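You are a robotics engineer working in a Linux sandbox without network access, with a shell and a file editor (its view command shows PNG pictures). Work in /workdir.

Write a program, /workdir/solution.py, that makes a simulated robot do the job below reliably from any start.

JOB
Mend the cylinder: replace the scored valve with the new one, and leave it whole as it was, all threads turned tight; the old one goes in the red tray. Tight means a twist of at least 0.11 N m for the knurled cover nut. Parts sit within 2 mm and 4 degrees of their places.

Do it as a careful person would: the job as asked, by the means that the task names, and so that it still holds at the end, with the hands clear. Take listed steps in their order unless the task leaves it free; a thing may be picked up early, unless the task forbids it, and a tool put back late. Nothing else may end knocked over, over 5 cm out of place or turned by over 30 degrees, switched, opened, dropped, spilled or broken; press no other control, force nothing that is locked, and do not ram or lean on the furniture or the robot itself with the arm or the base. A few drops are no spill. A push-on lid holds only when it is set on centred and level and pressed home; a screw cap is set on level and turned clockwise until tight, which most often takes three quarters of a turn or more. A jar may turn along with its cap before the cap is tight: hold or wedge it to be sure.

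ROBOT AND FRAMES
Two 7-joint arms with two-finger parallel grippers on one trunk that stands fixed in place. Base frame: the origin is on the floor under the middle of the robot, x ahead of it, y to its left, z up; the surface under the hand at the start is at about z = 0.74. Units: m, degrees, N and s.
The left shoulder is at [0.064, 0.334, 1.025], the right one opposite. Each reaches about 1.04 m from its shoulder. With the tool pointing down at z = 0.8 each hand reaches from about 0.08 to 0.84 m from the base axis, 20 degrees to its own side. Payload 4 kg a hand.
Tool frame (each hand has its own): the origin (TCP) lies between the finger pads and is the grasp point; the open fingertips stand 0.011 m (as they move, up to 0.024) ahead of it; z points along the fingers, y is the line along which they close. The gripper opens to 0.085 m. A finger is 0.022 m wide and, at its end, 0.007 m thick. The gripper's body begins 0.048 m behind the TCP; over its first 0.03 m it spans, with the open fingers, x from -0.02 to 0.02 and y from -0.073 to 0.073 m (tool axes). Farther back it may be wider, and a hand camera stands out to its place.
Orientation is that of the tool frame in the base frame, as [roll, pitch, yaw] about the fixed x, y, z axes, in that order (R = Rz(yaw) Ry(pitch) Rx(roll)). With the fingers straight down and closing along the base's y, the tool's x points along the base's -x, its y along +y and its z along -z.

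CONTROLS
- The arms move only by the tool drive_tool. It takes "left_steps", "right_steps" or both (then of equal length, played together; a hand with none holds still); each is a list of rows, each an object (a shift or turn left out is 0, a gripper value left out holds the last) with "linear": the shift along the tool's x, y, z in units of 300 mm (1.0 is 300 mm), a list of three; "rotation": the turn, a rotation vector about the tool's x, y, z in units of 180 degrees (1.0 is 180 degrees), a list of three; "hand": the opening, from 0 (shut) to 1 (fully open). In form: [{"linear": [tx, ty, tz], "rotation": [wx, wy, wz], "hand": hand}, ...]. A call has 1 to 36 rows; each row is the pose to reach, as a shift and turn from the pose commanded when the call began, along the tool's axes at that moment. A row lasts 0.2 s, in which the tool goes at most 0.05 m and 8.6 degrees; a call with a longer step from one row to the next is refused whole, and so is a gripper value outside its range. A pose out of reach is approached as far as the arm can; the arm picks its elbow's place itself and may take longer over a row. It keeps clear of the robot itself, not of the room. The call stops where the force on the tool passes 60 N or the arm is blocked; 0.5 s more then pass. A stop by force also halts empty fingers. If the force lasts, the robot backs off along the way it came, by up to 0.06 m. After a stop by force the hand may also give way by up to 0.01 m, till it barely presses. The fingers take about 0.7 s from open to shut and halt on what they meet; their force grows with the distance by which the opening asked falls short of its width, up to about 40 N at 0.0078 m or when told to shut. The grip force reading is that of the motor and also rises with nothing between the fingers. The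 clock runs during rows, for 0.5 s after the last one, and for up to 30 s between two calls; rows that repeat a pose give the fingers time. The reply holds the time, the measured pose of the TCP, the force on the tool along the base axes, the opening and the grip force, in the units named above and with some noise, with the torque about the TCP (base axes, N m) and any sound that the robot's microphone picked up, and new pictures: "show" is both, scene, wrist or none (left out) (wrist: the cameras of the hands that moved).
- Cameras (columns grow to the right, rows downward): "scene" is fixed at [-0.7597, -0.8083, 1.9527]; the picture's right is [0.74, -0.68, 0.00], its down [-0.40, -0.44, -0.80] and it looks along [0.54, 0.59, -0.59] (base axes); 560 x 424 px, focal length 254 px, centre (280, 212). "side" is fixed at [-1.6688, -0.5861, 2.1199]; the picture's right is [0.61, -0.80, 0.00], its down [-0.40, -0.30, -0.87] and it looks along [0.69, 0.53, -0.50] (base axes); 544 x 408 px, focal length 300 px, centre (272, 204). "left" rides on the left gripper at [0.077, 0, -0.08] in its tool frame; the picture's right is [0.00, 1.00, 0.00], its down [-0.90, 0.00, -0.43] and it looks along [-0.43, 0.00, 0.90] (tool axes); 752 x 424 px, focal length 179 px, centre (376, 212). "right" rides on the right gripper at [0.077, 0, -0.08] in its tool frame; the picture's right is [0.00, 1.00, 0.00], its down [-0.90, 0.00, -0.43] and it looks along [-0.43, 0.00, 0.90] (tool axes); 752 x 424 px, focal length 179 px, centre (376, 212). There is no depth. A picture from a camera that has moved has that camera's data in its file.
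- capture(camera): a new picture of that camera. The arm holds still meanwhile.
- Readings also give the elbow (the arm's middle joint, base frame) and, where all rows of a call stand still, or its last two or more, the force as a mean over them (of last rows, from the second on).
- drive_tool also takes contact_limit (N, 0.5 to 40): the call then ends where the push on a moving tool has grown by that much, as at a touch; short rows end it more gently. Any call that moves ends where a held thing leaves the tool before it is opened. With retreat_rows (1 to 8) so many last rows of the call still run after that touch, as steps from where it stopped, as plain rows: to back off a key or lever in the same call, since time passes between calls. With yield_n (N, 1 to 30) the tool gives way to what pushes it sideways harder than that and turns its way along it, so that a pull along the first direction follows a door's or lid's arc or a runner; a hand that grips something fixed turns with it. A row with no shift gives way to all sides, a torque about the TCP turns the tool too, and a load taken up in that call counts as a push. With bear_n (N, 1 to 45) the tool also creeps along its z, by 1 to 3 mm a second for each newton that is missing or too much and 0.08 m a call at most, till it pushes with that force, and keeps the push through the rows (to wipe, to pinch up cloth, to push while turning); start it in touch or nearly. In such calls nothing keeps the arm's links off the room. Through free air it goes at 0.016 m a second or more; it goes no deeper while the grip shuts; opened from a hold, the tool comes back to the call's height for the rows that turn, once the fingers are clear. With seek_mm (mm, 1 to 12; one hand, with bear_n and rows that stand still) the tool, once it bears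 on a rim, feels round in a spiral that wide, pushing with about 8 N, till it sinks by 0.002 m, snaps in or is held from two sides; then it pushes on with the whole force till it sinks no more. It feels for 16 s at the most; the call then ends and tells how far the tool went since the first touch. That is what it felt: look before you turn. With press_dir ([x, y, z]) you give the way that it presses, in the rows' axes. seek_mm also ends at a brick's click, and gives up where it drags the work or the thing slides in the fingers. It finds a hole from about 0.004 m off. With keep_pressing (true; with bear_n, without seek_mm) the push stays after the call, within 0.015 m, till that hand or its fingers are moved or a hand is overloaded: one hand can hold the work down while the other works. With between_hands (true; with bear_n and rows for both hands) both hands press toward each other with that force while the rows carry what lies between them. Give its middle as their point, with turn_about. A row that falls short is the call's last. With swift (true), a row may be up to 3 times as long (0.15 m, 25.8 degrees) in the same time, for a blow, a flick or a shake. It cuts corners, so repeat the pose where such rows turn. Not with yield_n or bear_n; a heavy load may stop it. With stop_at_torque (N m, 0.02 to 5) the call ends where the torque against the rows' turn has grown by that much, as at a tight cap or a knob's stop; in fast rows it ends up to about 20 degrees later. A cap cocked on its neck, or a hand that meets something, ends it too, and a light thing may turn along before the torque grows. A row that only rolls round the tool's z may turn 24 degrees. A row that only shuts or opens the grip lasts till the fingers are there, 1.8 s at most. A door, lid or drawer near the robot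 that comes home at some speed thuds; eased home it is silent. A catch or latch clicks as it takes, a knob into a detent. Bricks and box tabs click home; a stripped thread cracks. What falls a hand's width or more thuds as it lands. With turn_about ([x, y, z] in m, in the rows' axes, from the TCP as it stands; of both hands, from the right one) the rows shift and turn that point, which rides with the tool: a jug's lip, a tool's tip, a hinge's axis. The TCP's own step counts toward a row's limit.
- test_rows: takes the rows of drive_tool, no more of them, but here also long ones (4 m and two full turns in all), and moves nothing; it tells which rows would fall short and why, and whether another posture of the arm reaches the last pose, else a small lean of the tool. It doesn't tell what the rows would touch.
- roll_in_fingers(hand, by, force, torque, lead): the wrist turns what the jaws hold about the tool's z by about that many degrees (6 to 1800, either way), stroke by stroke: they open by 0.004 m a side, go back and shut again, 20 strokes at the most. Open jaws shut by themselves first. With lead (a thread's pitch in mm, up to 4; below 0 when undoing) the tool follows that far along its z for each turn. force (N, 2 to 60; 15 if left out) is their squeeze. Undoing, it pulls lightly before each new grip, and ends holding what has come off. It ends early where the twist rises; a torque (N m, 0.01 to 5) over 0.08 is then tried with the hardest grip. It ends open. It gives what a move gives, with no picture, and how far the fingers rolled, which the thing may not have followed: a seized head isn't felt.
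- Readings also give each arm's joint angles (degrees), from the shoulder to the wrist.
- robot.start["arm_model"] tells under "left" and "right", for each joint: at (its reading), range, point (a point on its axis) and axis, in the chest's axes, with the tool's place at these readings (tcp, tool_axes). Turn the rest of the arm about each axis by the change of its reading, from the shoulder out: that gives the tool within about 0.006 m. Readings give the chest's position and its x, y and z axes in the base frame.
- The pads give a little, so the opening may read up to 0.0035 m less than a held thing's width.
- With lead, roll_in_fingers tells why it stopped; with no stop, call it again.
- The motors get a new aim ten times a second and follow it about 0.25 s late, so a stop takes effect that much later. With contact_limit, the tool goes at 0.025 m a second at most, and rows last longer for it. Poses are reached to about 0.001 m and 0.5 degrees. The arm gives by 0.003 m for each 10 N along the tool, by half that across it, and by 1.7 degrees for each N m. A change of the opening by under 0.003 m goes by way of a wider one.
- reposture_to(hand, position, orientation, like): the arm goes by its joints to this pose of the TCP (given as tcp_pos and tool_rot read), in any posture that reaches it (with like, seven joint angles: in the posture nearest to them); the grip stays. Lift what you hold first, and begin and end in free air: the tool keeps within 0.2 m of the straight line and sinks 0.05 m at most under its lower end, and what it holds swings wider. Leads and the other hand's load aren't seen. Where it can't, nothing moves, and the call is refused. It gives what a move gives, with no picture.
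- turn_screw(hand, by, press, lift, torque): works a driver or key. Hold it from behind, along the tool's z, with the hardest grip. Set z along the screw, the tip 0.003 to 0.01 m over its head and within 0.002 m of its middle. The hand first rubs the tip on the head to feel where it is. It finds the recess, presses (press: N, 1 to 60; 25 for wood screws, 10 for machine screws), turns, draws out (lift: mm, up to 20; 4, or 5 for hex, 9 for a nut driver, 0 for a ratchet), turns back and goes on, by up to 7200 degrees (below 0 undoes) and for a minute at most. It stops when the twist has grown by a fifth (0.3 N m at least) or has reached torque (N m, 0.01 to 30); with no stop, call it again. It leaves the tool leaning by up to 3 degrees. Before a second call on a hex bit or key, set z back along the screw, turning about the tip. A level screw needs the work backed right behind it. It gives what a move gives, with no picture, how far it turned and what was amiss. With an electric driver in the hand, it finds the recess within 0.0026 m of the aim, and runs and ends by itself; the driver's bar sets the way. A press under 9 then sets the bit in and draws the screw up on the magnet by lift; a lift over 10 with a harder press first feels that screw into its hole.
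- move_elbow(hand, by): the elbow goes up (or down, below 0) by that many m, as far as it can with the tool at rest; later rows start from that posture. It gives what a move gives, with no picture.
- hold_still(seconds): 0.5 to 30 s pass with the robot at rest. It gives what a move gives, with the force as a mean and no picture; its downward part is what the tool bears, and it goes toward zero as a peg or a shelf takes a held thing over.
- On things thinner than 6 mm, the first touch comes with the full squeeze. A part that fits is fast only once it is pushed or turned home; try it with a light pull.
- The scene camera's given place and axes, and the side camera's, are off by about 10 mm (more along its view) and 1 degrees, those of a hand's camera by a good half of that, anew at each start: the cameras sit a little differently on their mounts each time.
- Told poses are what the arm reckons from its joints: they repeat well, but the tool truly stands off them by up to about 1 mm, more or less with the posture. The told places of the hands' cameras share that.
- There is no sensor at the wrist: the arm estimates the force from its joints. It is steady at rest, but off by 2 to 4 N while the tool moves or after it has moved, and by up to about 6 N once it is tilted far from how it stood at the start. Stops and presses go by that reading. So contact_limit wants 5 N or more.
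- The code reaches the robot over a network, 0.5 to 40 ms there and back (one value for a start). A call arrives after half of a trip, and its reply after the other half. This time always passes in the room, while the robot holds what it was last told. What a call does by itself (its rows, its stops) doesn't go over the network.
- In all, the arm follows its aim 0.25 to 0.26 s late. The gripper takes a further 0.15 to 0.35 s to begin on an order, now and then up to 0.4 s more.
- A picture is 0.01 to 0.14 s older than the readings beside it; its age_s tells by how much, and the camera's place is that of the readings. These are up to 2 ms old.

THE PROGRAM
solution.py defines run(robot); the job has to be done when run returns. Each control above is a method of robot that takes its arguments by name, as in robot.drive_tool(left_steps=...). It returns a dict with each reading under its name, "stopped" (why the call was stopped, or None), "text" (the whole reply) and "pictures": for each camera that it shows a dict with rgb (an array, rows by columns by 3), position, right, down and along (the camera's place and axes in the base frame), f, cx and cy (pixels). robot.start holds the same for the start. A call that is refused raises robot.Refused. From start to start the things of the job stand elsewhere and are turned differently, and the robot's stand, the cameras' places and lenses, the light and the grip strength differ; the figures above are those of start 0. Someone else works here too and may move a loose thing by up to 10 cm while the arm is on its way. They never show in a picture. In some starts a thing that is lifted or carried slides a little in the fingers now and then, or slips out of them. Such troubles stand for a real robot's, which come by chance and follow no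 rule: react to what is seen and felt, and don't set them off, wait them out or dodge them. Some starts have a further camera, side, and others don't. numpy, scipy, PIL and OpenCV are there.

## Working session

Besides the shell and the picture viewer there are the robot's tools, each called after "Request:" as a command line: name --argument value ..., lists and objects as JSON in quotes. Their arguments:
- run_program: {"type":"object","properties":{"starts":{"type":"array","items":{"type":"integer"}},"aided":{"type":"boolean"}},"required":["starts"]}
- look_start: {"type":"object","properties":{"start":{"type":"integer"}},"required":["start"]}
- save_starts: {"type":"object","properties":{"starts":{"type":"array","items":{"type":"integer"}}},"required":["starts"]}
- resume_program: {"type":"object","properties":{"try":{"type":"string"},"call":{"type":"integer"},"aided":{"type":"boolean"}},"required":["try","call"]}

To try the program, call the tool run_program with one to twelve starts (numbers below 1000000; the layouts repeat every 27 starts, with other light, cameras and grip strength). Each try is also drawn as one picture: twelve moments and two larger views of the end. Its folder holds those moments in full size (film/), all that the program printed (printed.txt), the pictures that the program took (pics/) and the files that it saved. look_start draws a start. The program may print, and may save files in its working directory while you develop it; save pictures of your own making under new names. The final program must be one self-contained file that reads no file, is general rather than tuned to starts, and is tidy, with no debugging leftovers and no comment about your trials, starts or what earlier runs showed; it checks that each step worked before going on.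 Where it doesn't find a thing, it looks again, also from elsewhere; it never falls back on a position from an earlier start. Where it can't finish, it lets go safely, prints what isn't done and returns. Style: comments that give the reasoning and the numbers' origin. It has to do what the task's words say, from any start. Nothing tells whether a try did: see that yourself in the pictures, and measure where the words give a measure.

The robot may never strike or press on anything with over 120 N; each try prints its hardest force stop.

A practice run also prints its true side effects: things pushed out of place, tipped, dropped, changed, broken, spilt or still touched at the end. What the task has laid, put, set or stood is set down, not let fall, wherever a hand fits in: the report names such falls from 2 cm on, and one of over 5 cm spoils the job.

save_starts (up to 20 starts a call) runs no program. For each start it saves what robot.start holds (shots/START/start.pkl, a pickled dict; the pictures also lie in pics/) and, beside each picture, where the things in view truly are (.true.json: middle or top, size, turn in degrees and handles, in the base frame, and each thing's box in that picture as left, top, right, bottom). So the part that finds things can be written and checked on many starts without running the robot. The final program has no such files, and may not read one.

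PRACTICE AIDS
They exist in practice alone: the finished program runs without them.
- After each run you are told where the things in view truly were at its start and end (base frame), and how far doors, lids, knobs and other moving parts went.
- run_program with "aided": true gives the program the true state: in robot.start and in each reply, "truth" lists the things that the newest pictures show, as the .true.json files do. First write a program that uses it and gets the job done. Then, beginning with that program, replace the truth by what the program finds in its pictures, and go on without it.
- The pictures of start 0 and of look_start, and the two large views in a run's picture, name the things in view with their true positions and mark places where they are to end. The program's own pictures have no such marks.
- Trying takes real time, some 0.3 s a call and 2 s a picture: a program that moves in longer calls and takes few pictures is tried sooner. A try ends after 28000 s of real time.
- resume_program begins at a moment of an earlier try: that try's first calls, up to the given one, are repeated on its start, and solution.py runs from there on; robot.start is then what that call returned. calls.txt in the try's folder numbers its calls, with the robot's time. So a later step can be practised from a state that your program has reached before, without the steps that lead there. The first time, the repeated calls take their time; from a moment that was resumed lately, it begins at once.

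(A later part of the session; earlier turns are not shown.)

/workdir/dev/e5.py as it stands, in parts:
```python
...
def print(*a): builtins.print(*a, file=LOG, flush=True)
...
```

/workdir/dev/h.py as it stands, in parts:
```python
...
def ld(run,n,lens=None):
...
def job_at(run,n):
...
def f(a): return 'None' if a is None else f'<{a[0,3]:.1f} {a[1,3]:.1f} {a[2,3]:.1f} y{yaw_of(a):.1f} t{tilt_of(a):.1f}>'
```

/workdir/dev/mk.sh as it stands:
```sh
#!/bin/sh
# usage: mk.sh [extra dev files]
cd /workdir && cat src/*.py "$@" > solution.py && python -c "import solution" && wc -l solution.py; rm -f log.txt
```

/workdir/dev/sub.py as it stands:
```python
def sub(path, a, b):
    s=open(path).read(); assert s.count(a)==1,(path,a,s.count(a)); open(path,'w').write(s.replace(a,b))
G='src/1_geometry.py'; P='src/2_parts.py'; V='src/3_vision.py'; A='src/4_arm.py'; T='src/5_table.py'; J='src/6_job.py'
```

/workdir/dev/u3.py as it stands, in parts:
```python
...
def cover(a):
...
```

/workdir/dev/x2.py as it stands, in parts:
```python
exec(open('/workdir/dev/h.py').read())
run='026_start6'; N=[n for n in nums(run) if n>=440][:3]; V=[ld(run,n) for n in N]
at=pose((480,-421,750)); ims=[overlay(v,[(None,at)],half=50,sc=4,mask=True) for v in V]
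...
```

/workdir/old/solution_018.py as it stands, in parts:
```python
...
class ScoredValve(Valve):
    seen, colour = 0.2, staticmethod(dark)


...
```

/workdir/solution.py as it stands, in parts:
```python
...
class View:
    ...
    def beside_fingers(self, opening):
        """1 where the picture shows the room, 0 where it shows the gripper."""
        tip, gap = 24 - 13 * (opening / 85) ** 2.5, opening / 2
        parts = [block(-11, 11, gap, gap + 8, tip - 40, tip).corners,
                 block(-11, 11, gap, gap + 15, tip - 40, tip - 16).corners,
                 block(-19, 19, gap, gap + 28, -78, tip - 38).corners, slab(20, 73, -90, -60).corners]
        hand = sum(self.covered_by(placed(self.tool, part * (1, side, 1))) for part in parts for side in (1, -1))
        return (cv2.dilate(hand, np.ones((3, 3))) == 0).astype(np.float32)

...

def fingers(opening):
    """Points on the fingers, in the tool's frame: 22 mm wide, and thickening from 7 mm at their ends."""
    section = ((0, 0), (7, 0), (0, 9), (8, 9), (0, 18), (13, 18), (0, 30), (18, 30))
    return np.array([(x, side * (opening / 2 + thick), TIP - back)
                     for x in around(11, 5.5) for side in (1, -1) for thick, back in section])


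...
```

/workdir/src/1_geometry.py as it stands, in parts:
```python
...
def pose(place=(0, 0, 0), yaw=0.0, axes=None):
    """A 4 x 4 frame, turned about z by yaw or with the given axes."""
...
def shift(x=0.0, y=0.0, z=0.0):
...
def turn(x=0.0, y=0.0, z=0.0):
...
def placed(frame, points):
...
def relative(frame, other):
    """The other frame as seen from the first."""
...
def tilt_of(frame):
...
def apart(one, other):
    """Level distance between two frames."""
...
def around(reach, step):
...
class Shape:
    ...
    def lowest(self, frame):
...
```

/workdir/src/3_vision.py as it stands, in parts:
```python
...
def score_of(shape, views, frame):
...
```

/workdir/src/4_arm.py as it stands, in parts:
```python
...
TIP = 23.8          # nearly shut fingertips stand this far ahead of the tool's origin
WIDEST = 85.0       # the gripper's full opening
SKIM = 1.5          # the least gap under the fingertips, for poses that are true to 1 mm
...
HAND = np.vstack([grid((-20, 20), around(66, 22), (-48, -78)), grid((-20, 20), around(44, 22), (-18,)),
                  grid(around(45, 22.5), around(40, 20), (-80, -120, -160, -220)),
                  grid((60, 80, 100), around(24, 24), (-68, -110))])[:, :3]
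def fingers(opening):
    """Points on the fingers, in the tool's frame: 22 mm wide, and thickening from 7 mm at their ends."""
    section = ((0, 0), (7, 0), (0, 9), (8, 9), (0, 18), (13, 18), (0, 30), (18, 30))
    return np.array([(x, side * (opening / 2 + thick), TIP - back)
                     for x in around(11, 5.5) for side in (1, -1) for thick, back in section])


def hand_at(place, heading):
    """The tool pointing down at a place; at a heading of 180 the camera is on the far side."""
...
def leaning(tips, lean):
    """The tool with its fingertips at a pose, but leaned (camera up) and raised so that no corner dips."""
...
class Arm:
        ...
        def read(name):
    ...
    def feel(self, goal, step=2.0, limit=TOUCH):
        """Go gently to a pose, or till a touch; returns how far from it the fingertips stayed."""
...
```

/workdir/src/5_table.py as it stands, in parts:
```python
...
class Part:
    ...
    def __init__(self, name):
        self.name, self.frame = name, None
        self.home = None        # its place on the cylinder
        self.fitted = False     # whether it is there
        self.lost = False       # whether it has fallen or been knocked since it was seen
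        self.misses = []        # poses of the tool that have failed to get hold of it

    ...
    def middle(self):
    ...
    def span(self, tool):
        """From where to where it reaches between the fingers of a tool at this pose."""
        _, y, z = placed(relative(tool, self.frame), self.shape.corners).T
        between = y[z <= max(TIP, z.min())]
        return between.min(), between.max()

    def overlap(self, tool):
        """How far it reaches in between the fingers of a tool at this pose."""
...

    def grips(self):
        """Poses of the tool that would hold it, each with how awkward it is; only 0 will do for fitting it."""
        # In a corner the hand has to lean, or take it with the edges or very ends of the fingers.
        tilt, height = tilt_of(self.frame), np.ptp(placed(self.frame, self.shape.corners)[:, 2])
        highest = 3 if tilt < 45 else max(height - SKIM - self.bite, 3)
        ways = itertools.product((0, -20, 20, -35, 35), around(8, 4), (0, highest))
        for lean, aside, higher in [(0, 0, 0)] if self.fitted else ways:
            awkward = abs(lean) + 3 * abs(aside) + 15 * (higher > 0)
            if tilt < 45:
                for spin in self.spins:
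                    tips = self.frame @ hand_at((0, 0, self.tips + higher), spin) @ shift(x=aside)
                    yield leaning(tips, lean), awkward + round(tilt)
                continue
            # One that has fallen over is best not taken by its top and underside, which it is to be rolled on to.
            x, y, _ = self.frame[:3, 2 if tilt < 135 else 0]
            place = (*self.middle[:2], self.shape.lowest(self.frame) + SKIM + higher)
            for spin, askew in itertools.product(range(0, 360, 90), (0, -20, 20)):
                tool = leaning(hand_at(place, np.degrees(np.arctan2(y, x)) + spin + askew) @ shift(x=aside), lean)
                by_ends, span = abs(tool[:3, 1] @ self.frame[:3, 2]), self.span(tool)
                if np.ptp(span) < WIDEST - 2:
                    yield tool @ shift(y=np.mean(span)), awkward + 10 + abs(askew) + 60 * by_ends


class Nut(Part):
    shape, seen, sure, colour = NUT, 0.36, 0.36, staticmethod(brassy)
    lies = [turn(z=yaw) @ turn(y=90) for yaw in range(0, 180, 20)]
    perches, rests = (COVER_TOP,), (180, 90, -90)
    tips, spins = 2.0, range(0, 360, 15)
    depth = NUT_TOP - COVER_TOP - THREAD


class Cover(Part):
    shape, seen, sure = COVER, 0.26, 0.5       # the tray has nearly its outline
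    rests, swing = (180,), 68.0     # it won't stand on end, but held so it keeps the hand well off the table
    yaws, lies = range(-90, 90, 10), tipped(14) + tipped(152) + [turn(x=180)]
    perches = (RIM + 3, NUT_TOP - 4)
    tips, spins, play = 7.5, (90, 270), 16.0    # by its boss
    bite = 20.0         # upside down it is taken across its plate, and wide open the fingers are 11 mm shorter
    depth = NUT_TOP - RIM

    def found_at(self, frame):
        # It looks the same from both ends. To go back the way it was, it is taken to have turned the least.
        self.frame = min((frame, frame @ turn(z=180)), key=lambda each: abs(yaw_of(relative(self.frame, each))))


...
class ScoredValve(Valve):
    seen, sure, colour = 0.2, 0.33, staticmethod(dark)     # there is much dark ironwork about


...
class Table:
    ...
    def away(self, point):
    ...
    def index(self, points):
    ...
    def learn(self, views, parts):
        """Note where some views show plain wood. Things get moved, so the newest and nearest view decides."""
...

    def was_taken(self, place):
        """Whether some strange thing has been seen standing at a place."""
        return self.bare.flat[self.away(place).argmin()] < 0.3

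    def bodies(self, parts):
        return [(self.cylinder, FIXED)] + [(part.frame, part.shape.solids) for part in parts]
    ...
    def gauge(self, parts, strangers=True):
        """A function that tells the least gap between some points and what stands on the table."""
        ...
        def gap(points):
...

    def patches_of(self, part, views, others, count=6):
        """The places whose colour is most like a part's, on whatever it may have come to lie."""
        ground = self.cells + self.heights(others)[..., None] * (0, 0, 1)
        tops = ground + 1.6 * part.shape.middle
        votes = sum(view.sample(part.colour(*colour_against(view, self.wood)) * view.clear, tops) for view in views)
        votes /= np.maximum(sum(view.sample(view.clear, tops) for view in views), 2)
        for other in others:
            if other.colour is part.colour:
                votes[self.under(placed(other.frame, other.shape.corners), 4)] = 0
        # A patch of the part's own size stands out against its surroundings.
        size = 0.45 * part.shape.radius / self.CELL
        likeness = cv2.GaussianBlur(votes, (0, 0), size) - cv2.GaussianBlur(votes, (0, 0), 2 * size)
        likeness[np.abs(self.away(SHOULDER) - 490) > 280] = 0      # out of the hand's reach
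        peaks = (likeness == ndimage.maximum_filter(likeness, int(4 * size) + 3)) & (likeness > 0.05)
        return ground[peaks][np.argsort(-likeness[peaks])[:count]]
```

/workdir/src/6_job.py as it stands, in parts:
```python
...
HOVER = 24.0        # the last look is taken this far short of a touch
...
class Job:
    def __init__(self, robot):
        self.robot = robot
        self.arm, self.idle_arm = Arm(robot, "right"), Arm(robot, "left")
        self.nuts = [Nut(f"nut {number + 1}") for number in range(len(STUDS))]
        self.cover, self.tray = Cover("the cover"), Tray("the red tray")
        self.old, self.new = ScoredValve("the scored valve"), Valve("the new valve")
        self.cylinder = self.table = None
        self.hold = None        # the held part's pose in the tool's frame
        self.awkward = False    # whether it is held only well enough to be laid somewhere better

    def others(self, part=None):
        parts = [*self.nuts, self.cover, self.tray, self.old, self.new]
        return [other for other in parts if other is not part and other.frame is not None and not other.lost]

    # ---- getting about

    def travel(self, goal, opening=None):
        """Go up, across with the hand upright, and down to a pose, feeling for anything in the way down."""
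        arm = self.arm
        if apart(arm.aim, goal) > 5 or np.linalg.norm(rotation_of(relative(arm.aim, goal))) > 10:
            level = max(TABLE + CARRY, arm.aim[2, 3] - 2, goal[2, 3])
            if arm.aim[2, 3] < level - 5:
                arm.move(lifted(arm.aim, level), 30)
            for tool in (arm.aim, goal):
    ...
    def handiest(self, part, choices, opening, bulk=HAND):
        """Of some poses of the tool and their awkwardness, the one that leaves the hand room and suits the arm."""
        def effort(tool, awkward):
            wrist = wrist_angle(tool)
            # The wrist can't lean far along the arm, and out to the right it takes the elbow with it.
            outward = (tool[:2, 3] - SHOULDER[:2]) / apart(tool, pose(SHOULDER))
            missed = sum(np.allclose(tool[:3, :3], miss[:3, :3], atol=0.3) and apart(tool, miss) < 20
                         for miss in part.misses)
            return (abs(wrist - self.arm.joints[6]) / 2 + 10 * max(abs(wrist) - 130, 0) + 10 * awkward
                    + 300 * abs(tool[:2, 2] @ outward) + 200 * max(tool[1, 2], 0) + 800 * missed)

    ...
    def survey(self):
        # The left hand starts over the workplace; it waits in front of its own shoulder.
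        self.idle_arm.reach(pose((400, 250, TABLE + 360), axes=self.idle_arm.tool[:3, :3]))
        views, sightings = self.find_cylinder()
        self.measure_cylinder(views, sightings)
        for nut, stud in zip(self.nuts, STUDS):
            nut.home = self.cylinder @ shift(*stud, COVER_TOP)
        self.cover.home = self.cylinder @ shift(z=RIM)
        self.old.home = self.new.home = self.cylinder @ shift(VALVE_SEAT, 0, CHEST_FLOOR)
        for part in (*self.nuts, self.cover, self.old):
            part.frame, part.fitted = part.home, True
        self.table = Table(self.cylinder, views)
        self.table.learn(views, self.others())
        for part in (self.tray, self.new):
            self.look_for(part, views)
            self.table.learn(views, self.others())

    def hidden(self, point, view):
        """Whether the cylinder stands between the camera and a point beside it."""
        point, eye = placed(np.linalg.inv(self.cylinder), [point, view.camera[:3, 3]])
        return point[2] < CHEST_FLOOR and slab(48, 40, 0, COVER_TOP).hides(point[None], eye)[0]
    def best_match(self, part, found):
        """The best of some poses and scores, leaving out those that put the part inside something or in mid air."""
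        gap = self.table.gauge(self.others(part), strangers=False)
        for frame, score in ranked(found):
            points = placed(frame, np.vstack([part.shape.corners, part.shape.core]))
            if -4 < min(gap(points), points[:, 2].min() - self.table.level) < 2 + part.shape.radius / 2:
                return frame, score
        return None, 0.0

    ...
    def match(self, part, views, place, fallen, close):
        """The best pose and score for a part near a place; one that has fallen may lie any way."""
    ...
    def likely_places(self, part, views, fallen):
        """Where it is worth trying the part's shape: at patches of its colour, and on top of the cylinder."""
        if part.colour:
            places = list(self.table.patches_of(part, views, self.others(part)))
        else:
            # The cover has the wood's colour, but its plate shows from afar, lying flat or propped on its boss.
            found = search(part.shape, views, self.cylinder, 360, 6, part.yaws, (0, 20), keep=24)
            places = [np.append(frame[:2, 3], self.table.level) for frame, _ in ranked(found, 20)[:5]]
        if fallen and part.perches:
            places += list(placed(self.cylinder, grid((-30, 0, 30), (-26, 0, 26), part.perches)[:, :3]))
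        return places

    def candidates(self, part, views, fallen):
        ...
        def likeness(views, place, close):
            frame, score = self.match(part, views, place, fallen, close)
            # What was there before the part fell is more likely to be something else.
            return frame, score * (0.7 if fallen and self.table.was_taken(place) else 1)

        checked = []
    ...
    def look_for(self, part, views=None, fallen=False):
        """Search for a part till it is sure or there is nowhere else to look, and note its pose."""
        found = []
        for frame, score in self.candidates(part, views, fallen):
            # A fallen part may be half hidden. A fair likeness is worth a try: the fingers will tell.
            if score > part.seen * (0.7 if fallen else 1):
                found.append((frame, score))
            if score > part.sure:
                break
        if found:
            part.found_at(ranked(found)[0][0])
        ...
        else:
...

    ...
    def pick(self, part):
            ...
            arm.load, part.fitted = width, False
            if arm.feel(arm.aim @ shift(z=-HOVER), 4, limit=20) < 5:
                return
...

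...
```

View /workdir/pics/a.png

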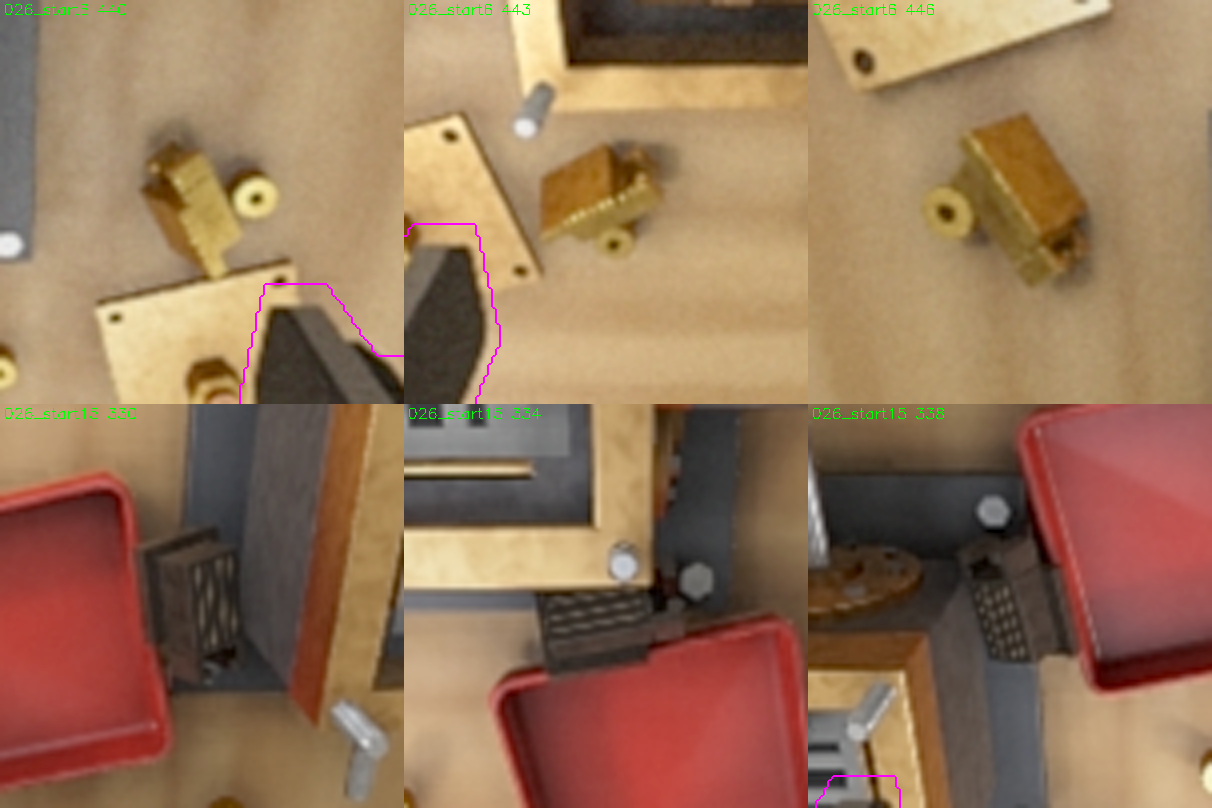

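```bash
cd /workdir && cat > /tmp/e.py <<'EOF'
exec(open('dev/sub.py').read())
# lift check, repeated misses
sub(J, "arm.feel(arm.aim @ shift(z=-HOVER), 4, limit=20) < 5:", "arm.feel(arm.aim @ shift(z=-HOVER), 4, limit=20) < HOVER / 3:")
sub(J, "+ 800 * missed)", "+ 800 * missed ** 3)")
# spans from the edges, not only the corners
sub(T, "_, y, z = placed(relative(tool, self.frame), self.shape.corners).T", "_, y, z = placed(relative(tool, self.frame), self.shape.points).T")
# what showed there before
sub(T, '''    def was_taken(self, place):
        """Whether some strange thing has been seen standing at a place."""
        return self.bare.flat[self.away(place).argmin()] < 0.3

''', '')
sub(T, """        self.home = None        # its place on the cylinder
""", """        self.first = None       # its pose when the job began
        self.home = None        # its place on the cylinder
""")
sub(J, """        self.cylinder = self.table = None
""", """        self.cylinder = self.table = None
        self.first_views = []   # of the workplace before anything was moved
""")
sub(J, """            self.look_for(part, views)
            self.table.learn(views, self.others())
""", """            self.look_for(part, views)
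            self.table.learn(views, self.others())
        self.first_views = views
        for part in self.others():
            part.first = part.frame
""")
sub(J, """            # What was there before the part fell is more likely to be something else.
            return frame, score * (0.7 if fallen and self.table.was_taken(place) else 1)
""", """            if frame is not None and self.first_views and apart(frame, part.first) > 10:
                # A likeness that showed there before the part can have come is something else's; noise gives 0.05.
                before = sorted(score_of(part.shape, [view], frame) for view in self.first_views)
                score -= max(np.mean(before[-3:]) - 0.05, 0) if fallen else 0
            return frame, score
""")
sub(J, """            if frame is not None and self.first_views and apart(frame, part.first) > 10:
""", """            if fallen and frame is not None and self.first_views and apart(frame, part.first) > 10:
""")
sub(J, " - 0.05, 0) if fallen else 0", " - 0.05, 0)")
sub(J, """            if score > part.sure:
""", """            if score > part.sure * (1.25 if fallen else 1):
""")
sub(T, "COVER, 0.26, 0.5       # the tray has nearly its outline", "COVER, 0.26, 0.38      # the tray has nearly its outline")
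sub(T, "seen, sure, colour = 0.2, 0.33, staticmethod(dark)     # there is much dark ironwork about", "seen, colour = 0.2, staticmethod(dark)")
# lighter parts may have been knocked aside
sub(J, """        gap = self.table.gauge(self.others(part), strangers=False)
""", """        gap = self.table.gauge(self.steady(part), strangers=False)
""")
sub(J, "self.table.patches_of(part, views, self.others(part))", "self.table.patches_of(part, views, self.steady(part) if fallen else self.others(part))")
sub(J, """    # ---- getting about
""", """    def steady(self, part):
        \"\"\"The other parts that this one can't have knocked aside.\"\"\"
        return [other for other in self.others(part) if other.fitted or other.shape.radius >= part.shape.radius]

    # ---- getting about
""")
sub(T, "def patches_of(self, part, views, others, count=6):", "def patches_of(self, part, views, others, count=7):")
# grips
s = open(T).read()
a = s.index("    def grips(self):"); b = s.index("class Nut(Part):")
s = s[:a] + '''    def grips(self):
        """Poses of the tool that would hold it, each with how awkward it is; only 0 will do for fitting it."""
        # In a corner the hand has to lean, or take it with the edges or very ends of the fingers.
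        tilt, height = tilt_of(self.frame), np.ptp(placed(self.frame, self.shape.corners)[:, 2])
        ways = list(itertools.product((0, -20, 20, -35, 35), around(8, 4), (False, True)))
        for lean, aside, high in [(0, 0, False)] if self.fitted else ways:
            awkward = abs(lean) + 3 * abs(aside) + 15 * high
            for spin in self.spins if tilt < 45 else ():
                tips = self.frame @ hand_at((0, 0, self.tips + 3 * high), spin) @ shift(x=aside)
                yield leaning(tips, lean), awkward + round(tilt)
            if tilt < 45 and (self.fitted or len(self.misses) < 2):
                continue
            # One that has fallen over, or is hard to get at, is taken from any side: but best not by its top
            # and underside, which it is to be rolled on to.
            x, y, _ = self.frame[:3, 2 if 45 < tilt < 135 else 0]
            place = (*self.middle[:2], self.shape.lowest(self.frame) + SKIM + high * max(height - SKIM - self.bite, 3))
            for spin, askew in itertools.product(range(0, 360, 90), (0, -20, 20)):
                tool = leaning(hand_at(place, np.degrees(np.arctan2(y, x)) + spin + askew) @ shift(x=aside), lean)
                by_ends, span = abs(tool[:3, 1] @ self.frame[:3, 2]), self.span(tool)
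                if 10 < np.ptp(span) < WIDEST - 2:
                    # Leaning, the fingertips stand higher still, and are apt to close over it.
                    yield tool @ shift(y=np.mean(span)), awkward + 10 + abs(askew) + 60 * by_ends + 3 * high * abs(lean)


''' + s[b:]
open(T, 'w').write(s)
sub(T, "ways = list(itertools.product((0, -20, 20, -35, 35), around(8, 4), (False, True)))", "ways = itertools.product((0, -20, 20, -35, 35), around(8, 4), (False, True))")
EOF
python /tmp/e.py; dev/mk.sh; python dev/unused.py
cat > dev/x3.py <<'EOF'
exec(open('/workdir/dev/h.py').read())
cv2.setNumThreads(1)
def plan_(j,p,n=3):
    p.misses=[]
    for k in range(n):
        t0=time.time(); g,a=j.handiest(p,list(p.grips()),lambda t:np.ptp(p.span(t))+p.play); w=np.ptp(p.span(g)); gap=j.table.gauge(j.others(p))
        print('   ',f(g),'awk',round(a),'w',round(w,1),'mid',round(np.mean(p.span(g)),2),'ov',round(p.overlap(g),1),'gaps',round(gap(placed(g,HAND)),1),round(gap(placed(g,fingers(w+p.play))),1),round(time.time()-t0,1)); p.misses.append(g)
def at(p,c,R): return pose(c)@R@pose(-p.shape.middle)
j=job_at('026_start11',373)
for p in (j.nuts[0],j.cover,j.old): print(p.name); plan_(j,p,1)
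for p in (j.nuts[0],j.cover,j.new): q=p.frame; p.frame,p.fitted=p.home,True; print(p.name,'home'); plan_(j,p,1); p.frame,p.fitted=q,False
print('s11'); j.new.frame=at(j.new,(552,-459,824),turn(z=-98)@turn(x=176)); plan_(j,j.new)
j=job_at('026_start4',224); print('s4'); j.new.frame=pose((600.1,-395.3,750.9),-22.6); j.new.fitted=False; plan_(j,j.new,5)
j=job_at('026_start8',155); print('s8'); j.cover.frame=pose((541.2,-461.5,766.2),-87.9)@turn(x=180); j.cover.fitted=False; plan_(j,j.cover,4)
j=job_at('026_start7',157); print('s7'); j.cover.frame=pose((492.4,-306.4,766.1),38.9)@turn(x=180); j.cover.fitted=False; plan_(j,j.cover,3)
run='026_start6'; j=job_at(run,446); V=[ld(run,n) for n in (440,443,446)]; P=j.likely_places(j.new,V,True); print(np.array(P[:7]).round().tolist()); print([(f(a),b) for a,b in [j.match(j.new,V,P[0],True,False)]])
EOF
OMP_NUM_THREADS=1 python dev/x3.py
```

```text
1351 solution.py
unused {'run', '_'}
dark {'hue', 'saturation'}
long []
nut 1
    <423.0 -513.1 765.9 y-36.7 t180.0> awk 0 w 15.6 mid 0.0 ov 10.0 gaps 25.3 42.6 0.1
the cover
    <534.7 -649.3 771.4 y-14.8 t180.0> awk 0 w 20.8 mid 0.0 ov 18.8 gaps 24.9 41.9 0.0
the scored valve
    <683.2 -521.4 777.9 y60.0 t180.0> awk 0 w 20.0 mid 0.0 ov 10.0 gaps 26.8 10.0 0.0
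nut 1 home
    <583.8 -510.9 865.9 y-14.9 t180.0> awk 0 w 15.5 mid -0.0 ov 10.0 gaps 24.5 8.0 0.0
the cover home
    <550.2 -469.4 865.4 y0.1 t180.0> awk 0 w 20.8 mid -0.0 ov 18.8 gaps -6.3 -0.5 0.0
the new valve home
    <550.3 -472.4 845.9 y-89.9 t180.0> awk 0 w 20.0 mid -0.0 ov 10.0 gaps 18.7 6.0 0.0
s11
    <543.6 -479.1 853.8 y62.0 t145.0> awk 213 w 28.4 mid -0.0 ov 6.7 gaps 14.0 1.3 1.5
    <543.6 -479.1 853.8 y-118.0 t145.0> awk 213 w 28.4 mid -0.0 ov 6.7 gaps 14.0 1.3 1.6
    <543.6 -479.1 853.8 y62.0 t145.0> awk 213 w 28.4 mid -0.0 ov 6.7 gaps 14.0 1.3 1.6
s4
    <620.1 -403.6 786.7 y157.4 t145.0> awk 59 w 20.0 mid 0.0 ov 11.9 gaps 8.7 6.4 0.2
    <620.1 -403.6 786.7 y157.4 t145.0> awk 59 w 20.0 mid 0.0 ov 11.9 gaps 8.7 6.4 0.3
    <606.7 -384.9 778.5 y-112.6 t160.0> awk 42 w 42.8 mid 0.0 ov 15.9 gaps 13.8 9.8 0.4
    <607.1 -389.5 787.7 y67.4 t180.0> awk 49 w 38.5 mid -0.0 ov 7.0 gaps 14.4 15.7 0.4
    <607.1 -389.5 787.7 y-112.6 t180.0> awk 49 w 38.5 mid 0.0 ov 7.0 gaps 14.4 15.7 0.4
s8
    <541.2 -461.5 770.0 y-87.9 t180.0> awk 25 w 80.0 mid 0.0 ov 20.0 gaps 3.5 -1.9 0.3
    <541.2 -461.5 770.0 y92.1 t180.0> awk 25 w 80.0 mid 0.0 ov 20.0 gaps 3.5 -1.9 0.3
    <541.2 -461.5 770.0 y-87.9 t180.0> awk 25 w 80.0 mid 0.0 ov 20.0 gaps 3.5 -1.9 0.3
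    <541.2 -461.5 770.0 y92.1 t180.0> awk 25 w 80.0 mid 0.0 ov 20.0 gaps 3.5 -1.9 0.3
s7
    <498.6 -301.4 765.1 y38.9 t180.0> awk 34 w 80.0 mid 0.0 ov 24.8 gaps 22.7 2.0 0.1
    <503.0 -297.8 767.1 y38.9 t145.0> awk 45 w 80.0 mid 0.0 ov 42.7 gaps 14.4 2.2 0.2
    <498.6 -301.4 765.1 y-141.1 t180.0> awk 34 w 80.0 mid 0.0 ov 24.8 gaps 22.7 2.0 0.2
[[472.0, -422.0, 740.0], [500.0, -366.0, 746.0], [556.0, -342.0, 740.0], [568.0, -406.0, 748.0], [508.0, -566.0, 740.0], [476.0, -514.0, 740.0], [760.0, -450.0, 740.0]]
[('<492.0 -412.8 754.5 y-57.1 t108.0>', np.float32(0.29015043))]
```

```bash
cd /workdir && cat > /tmp/e.py <<'EOF'
exec(open('dev/sub.py').read())
sub(T, """                if 10 < np.ptp(span) < WIDEST - 2:
                    # Leaning, the fingertips stand higher still, and are apt to close over it.
                    yield tool @ shift(y=np.mean(span)), awkward + 10 + abs(askew) + 60 * by_ends + 3 * high * abs(lean)
""", """                # Leaning, high fingertips stand higher still, and are apt to close over it.
                worse = 10 + abs(askew) + 60 * by_ends + 3 * high * abs(lean)
                for off_centre in (0, -3, 3) if 10 < np.ptp(span) < WIDEST - 10 else (0,):
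                    if 10 < np.ptp(span) < WIDEST - 2:
                        yield tool @ shift(y=np.mean(span) + off_centre), awkward + worse + 5 * abs(off_centre)
""")
sub(T, """                for off_centre in (0, -3, 3) if 10 < np.ptp(span) < WIDEST - 10 else (0,):
                    if 10 < np.ptp(span) < WIDEST - 2:
""", """                for off_centre in (0, -3, 3):
                    if 10 < np.ptp(span) < WIDEST - 2 - 2 * abs(off_centre):
""")
sub(A, "(x, side * (opening / 2 + thick), TIP - back)", "(x, side * (min(opening, WIDEST) / 2 + thick), TIP - back)")
EOF
python /tmp/e.py; dev/mk.sh; python dev/unused.py;  OMP_NUM_THREADS=1 python dev/x3.py | sed -n '13,31p'
```

```text
1353 solution.py
unused {'run', '_'}
dark {'hue', 'saturation'}
long []
s11
    <550.1 -454.7 851.8 y-98.0 t180.0> awk 56 w 30.3 mid -3.0 ov 7.0 gaps 17.7 0.4 4.1
    <550.1 -454.7 851.8 y82.0 t180.0> awk 56 w 30.3 mid 3.0 ov 7.0 gaps 17.7 0.4 4.3
    <549.5 -458.8 854.1 y-98.0 t160.0> awk 148 w 30.3 mid -3.0 ov 10.8 gaps 19.6 1.0 4.5
s4
    <620.1 -403.6 786.7 y157.4 t145.0> awk 59 w 20.0 mid 0.0 ov 11.9 gaps 8.7 6.4 0.2
    <620.1 -403.6 786.7 y157.4 t145.0> awk 59 w 20.0 mid 0.0 ov 11.9 gaps 8.7 6.4 0.2
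    <606.7 -384.9 778.5 y-112.6 t160.0> awk 42 w 42.8 mid 0.0 ov 15.9 gaps 13.8 9.8 0.5
    <607.1 -389.5 787.7 y67.4 t180.0> awk 49 w 38.5 mid -0.0 ov 7.0 gaps 14.4 15.7 0.6
    <607.1 -389.5 787.7 y-112.6 t180.0> awk 49 w 38.5 mid 0.0 ov 7.0 gaps 14.4 15.7 0.6
s8
    <540.4 -439.9 767.2 y-87.9 t145.0> awk 69 w 80.0 mid 0.0 ov 38.1 gaps 5.4 1.5 0.3
    <540.4 -439.9 767.2 y92.1 t145.0> awk 69 w 80.0 mid 0.0 ov 38.1 gaps 5.4 1.5 0.3
    <541.1 -457.5 765.2 y-87.9 t180.0> awk 22 w 80.0 mid 0.0 ov 24.8 gaps 3.6 1.4 0.3
    <541.1 -457.5 765.2 y92.1 t180.0> awk 22 w 80.0 mid 0.0 ov 24.8 gaps 3.6 1.4 0.3
s7
    <505.0 -296.3 767.4 y38.9 t160.0> awk 54 w 80.0 mid 0.0 ov 33.4 gaps 14.4 -0.0 0.3
    <505.0 -296.3 767.4 y-141.1 t160.0> awk 54 w 80.0 mid 0.0 ov 33.4 gaps 30.2 -0.0 0.3
    <505.0 -296.3 767.4 y38.9 t160.0> awk 54 w 80.0 mid 0.0 ov 33.4 gaps 14.4 -0.0 0.4
```

```bash
cd /workdir && cat > /tmp/e.py <<'EOF'
exec(open('dev/sub.py').read())
sub(A, '''def fingers(opening):
''', '''def tips_ahead(opening):
    """The fingers swing on links: wide open, their tips are 13 mm farther back."""
    return TIP - 13 * (max(opening, 0) / WIDEST) ** 2.5


def fingers(opening):
''')
sub(A, """    return np.array([(x, side * (min(opening, WIDEST) / 2 + thick), TIP - back)
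""", """    opening = min(opening, WIDEST)
    return np.array([(x, side * (opening / 2 + thick), tips_ahead(opening - 8) - back)
""")
sub(V, "tip, gap = 24 - 13 * (opening / 85) ** 2.5, opening / 2", "tip, gap = tips_ahead(opening), opening / 2")
EOF
python /tmp/e.py; dev/mk.sh; python dev/unused.py;  OMP_NUM_THREADS=1 python dev/x3.py | sed -n '23,31p'; cp solution.py old/solution_027.py; rm -rf old/src_v6; cp -r src old/src_v6
```

```text
1359 solution.py
unused {'run', '_'}
dark {'hue', 'saturation'}
long []
s8
    <541.2 -461.5 765.2 y-87.9 t180.0> awk 10 w 80.0 mid 0.0 ov 24.8 gaps 3.5 3.5 0.3
    <541.2 -461.5 765.2 y92.1 t180.0> awk 10 w 80.0 mid 0.0 ov 24.8 gaps 3.5 3.5 0.3
    <540.6 -443.9 767.2 y-87.9 t145.0> awk 57 w 80.0 mid 0.0 ov 40.4 gaps 5.2 2.4 0.3
    <540.6 -443.9 767.2 y92.1 t145.0> awk 57 w 80.0 mid 0.0 ov 40.4 gaps 5.2 2.4 0.3
s7
    <509.2 -292.8 767.1 y38.9 t145.0> awk 69 w 80.0 mid 0.0 ov 38.1 gaps 14.4 1.8 0.3
    <509.2 -292.8 767.1 y-141.1 t145.0> awk 69 w 80.0 mid -0.0 ov 38.1 gaps 16.0 1.8 0.3
    <509.2 -292.8 767.1 y38.9 t145.0> awk 69 w 80.0 mid 0.0 ov 38.1 gaps 14.4 1.8 0.3
```

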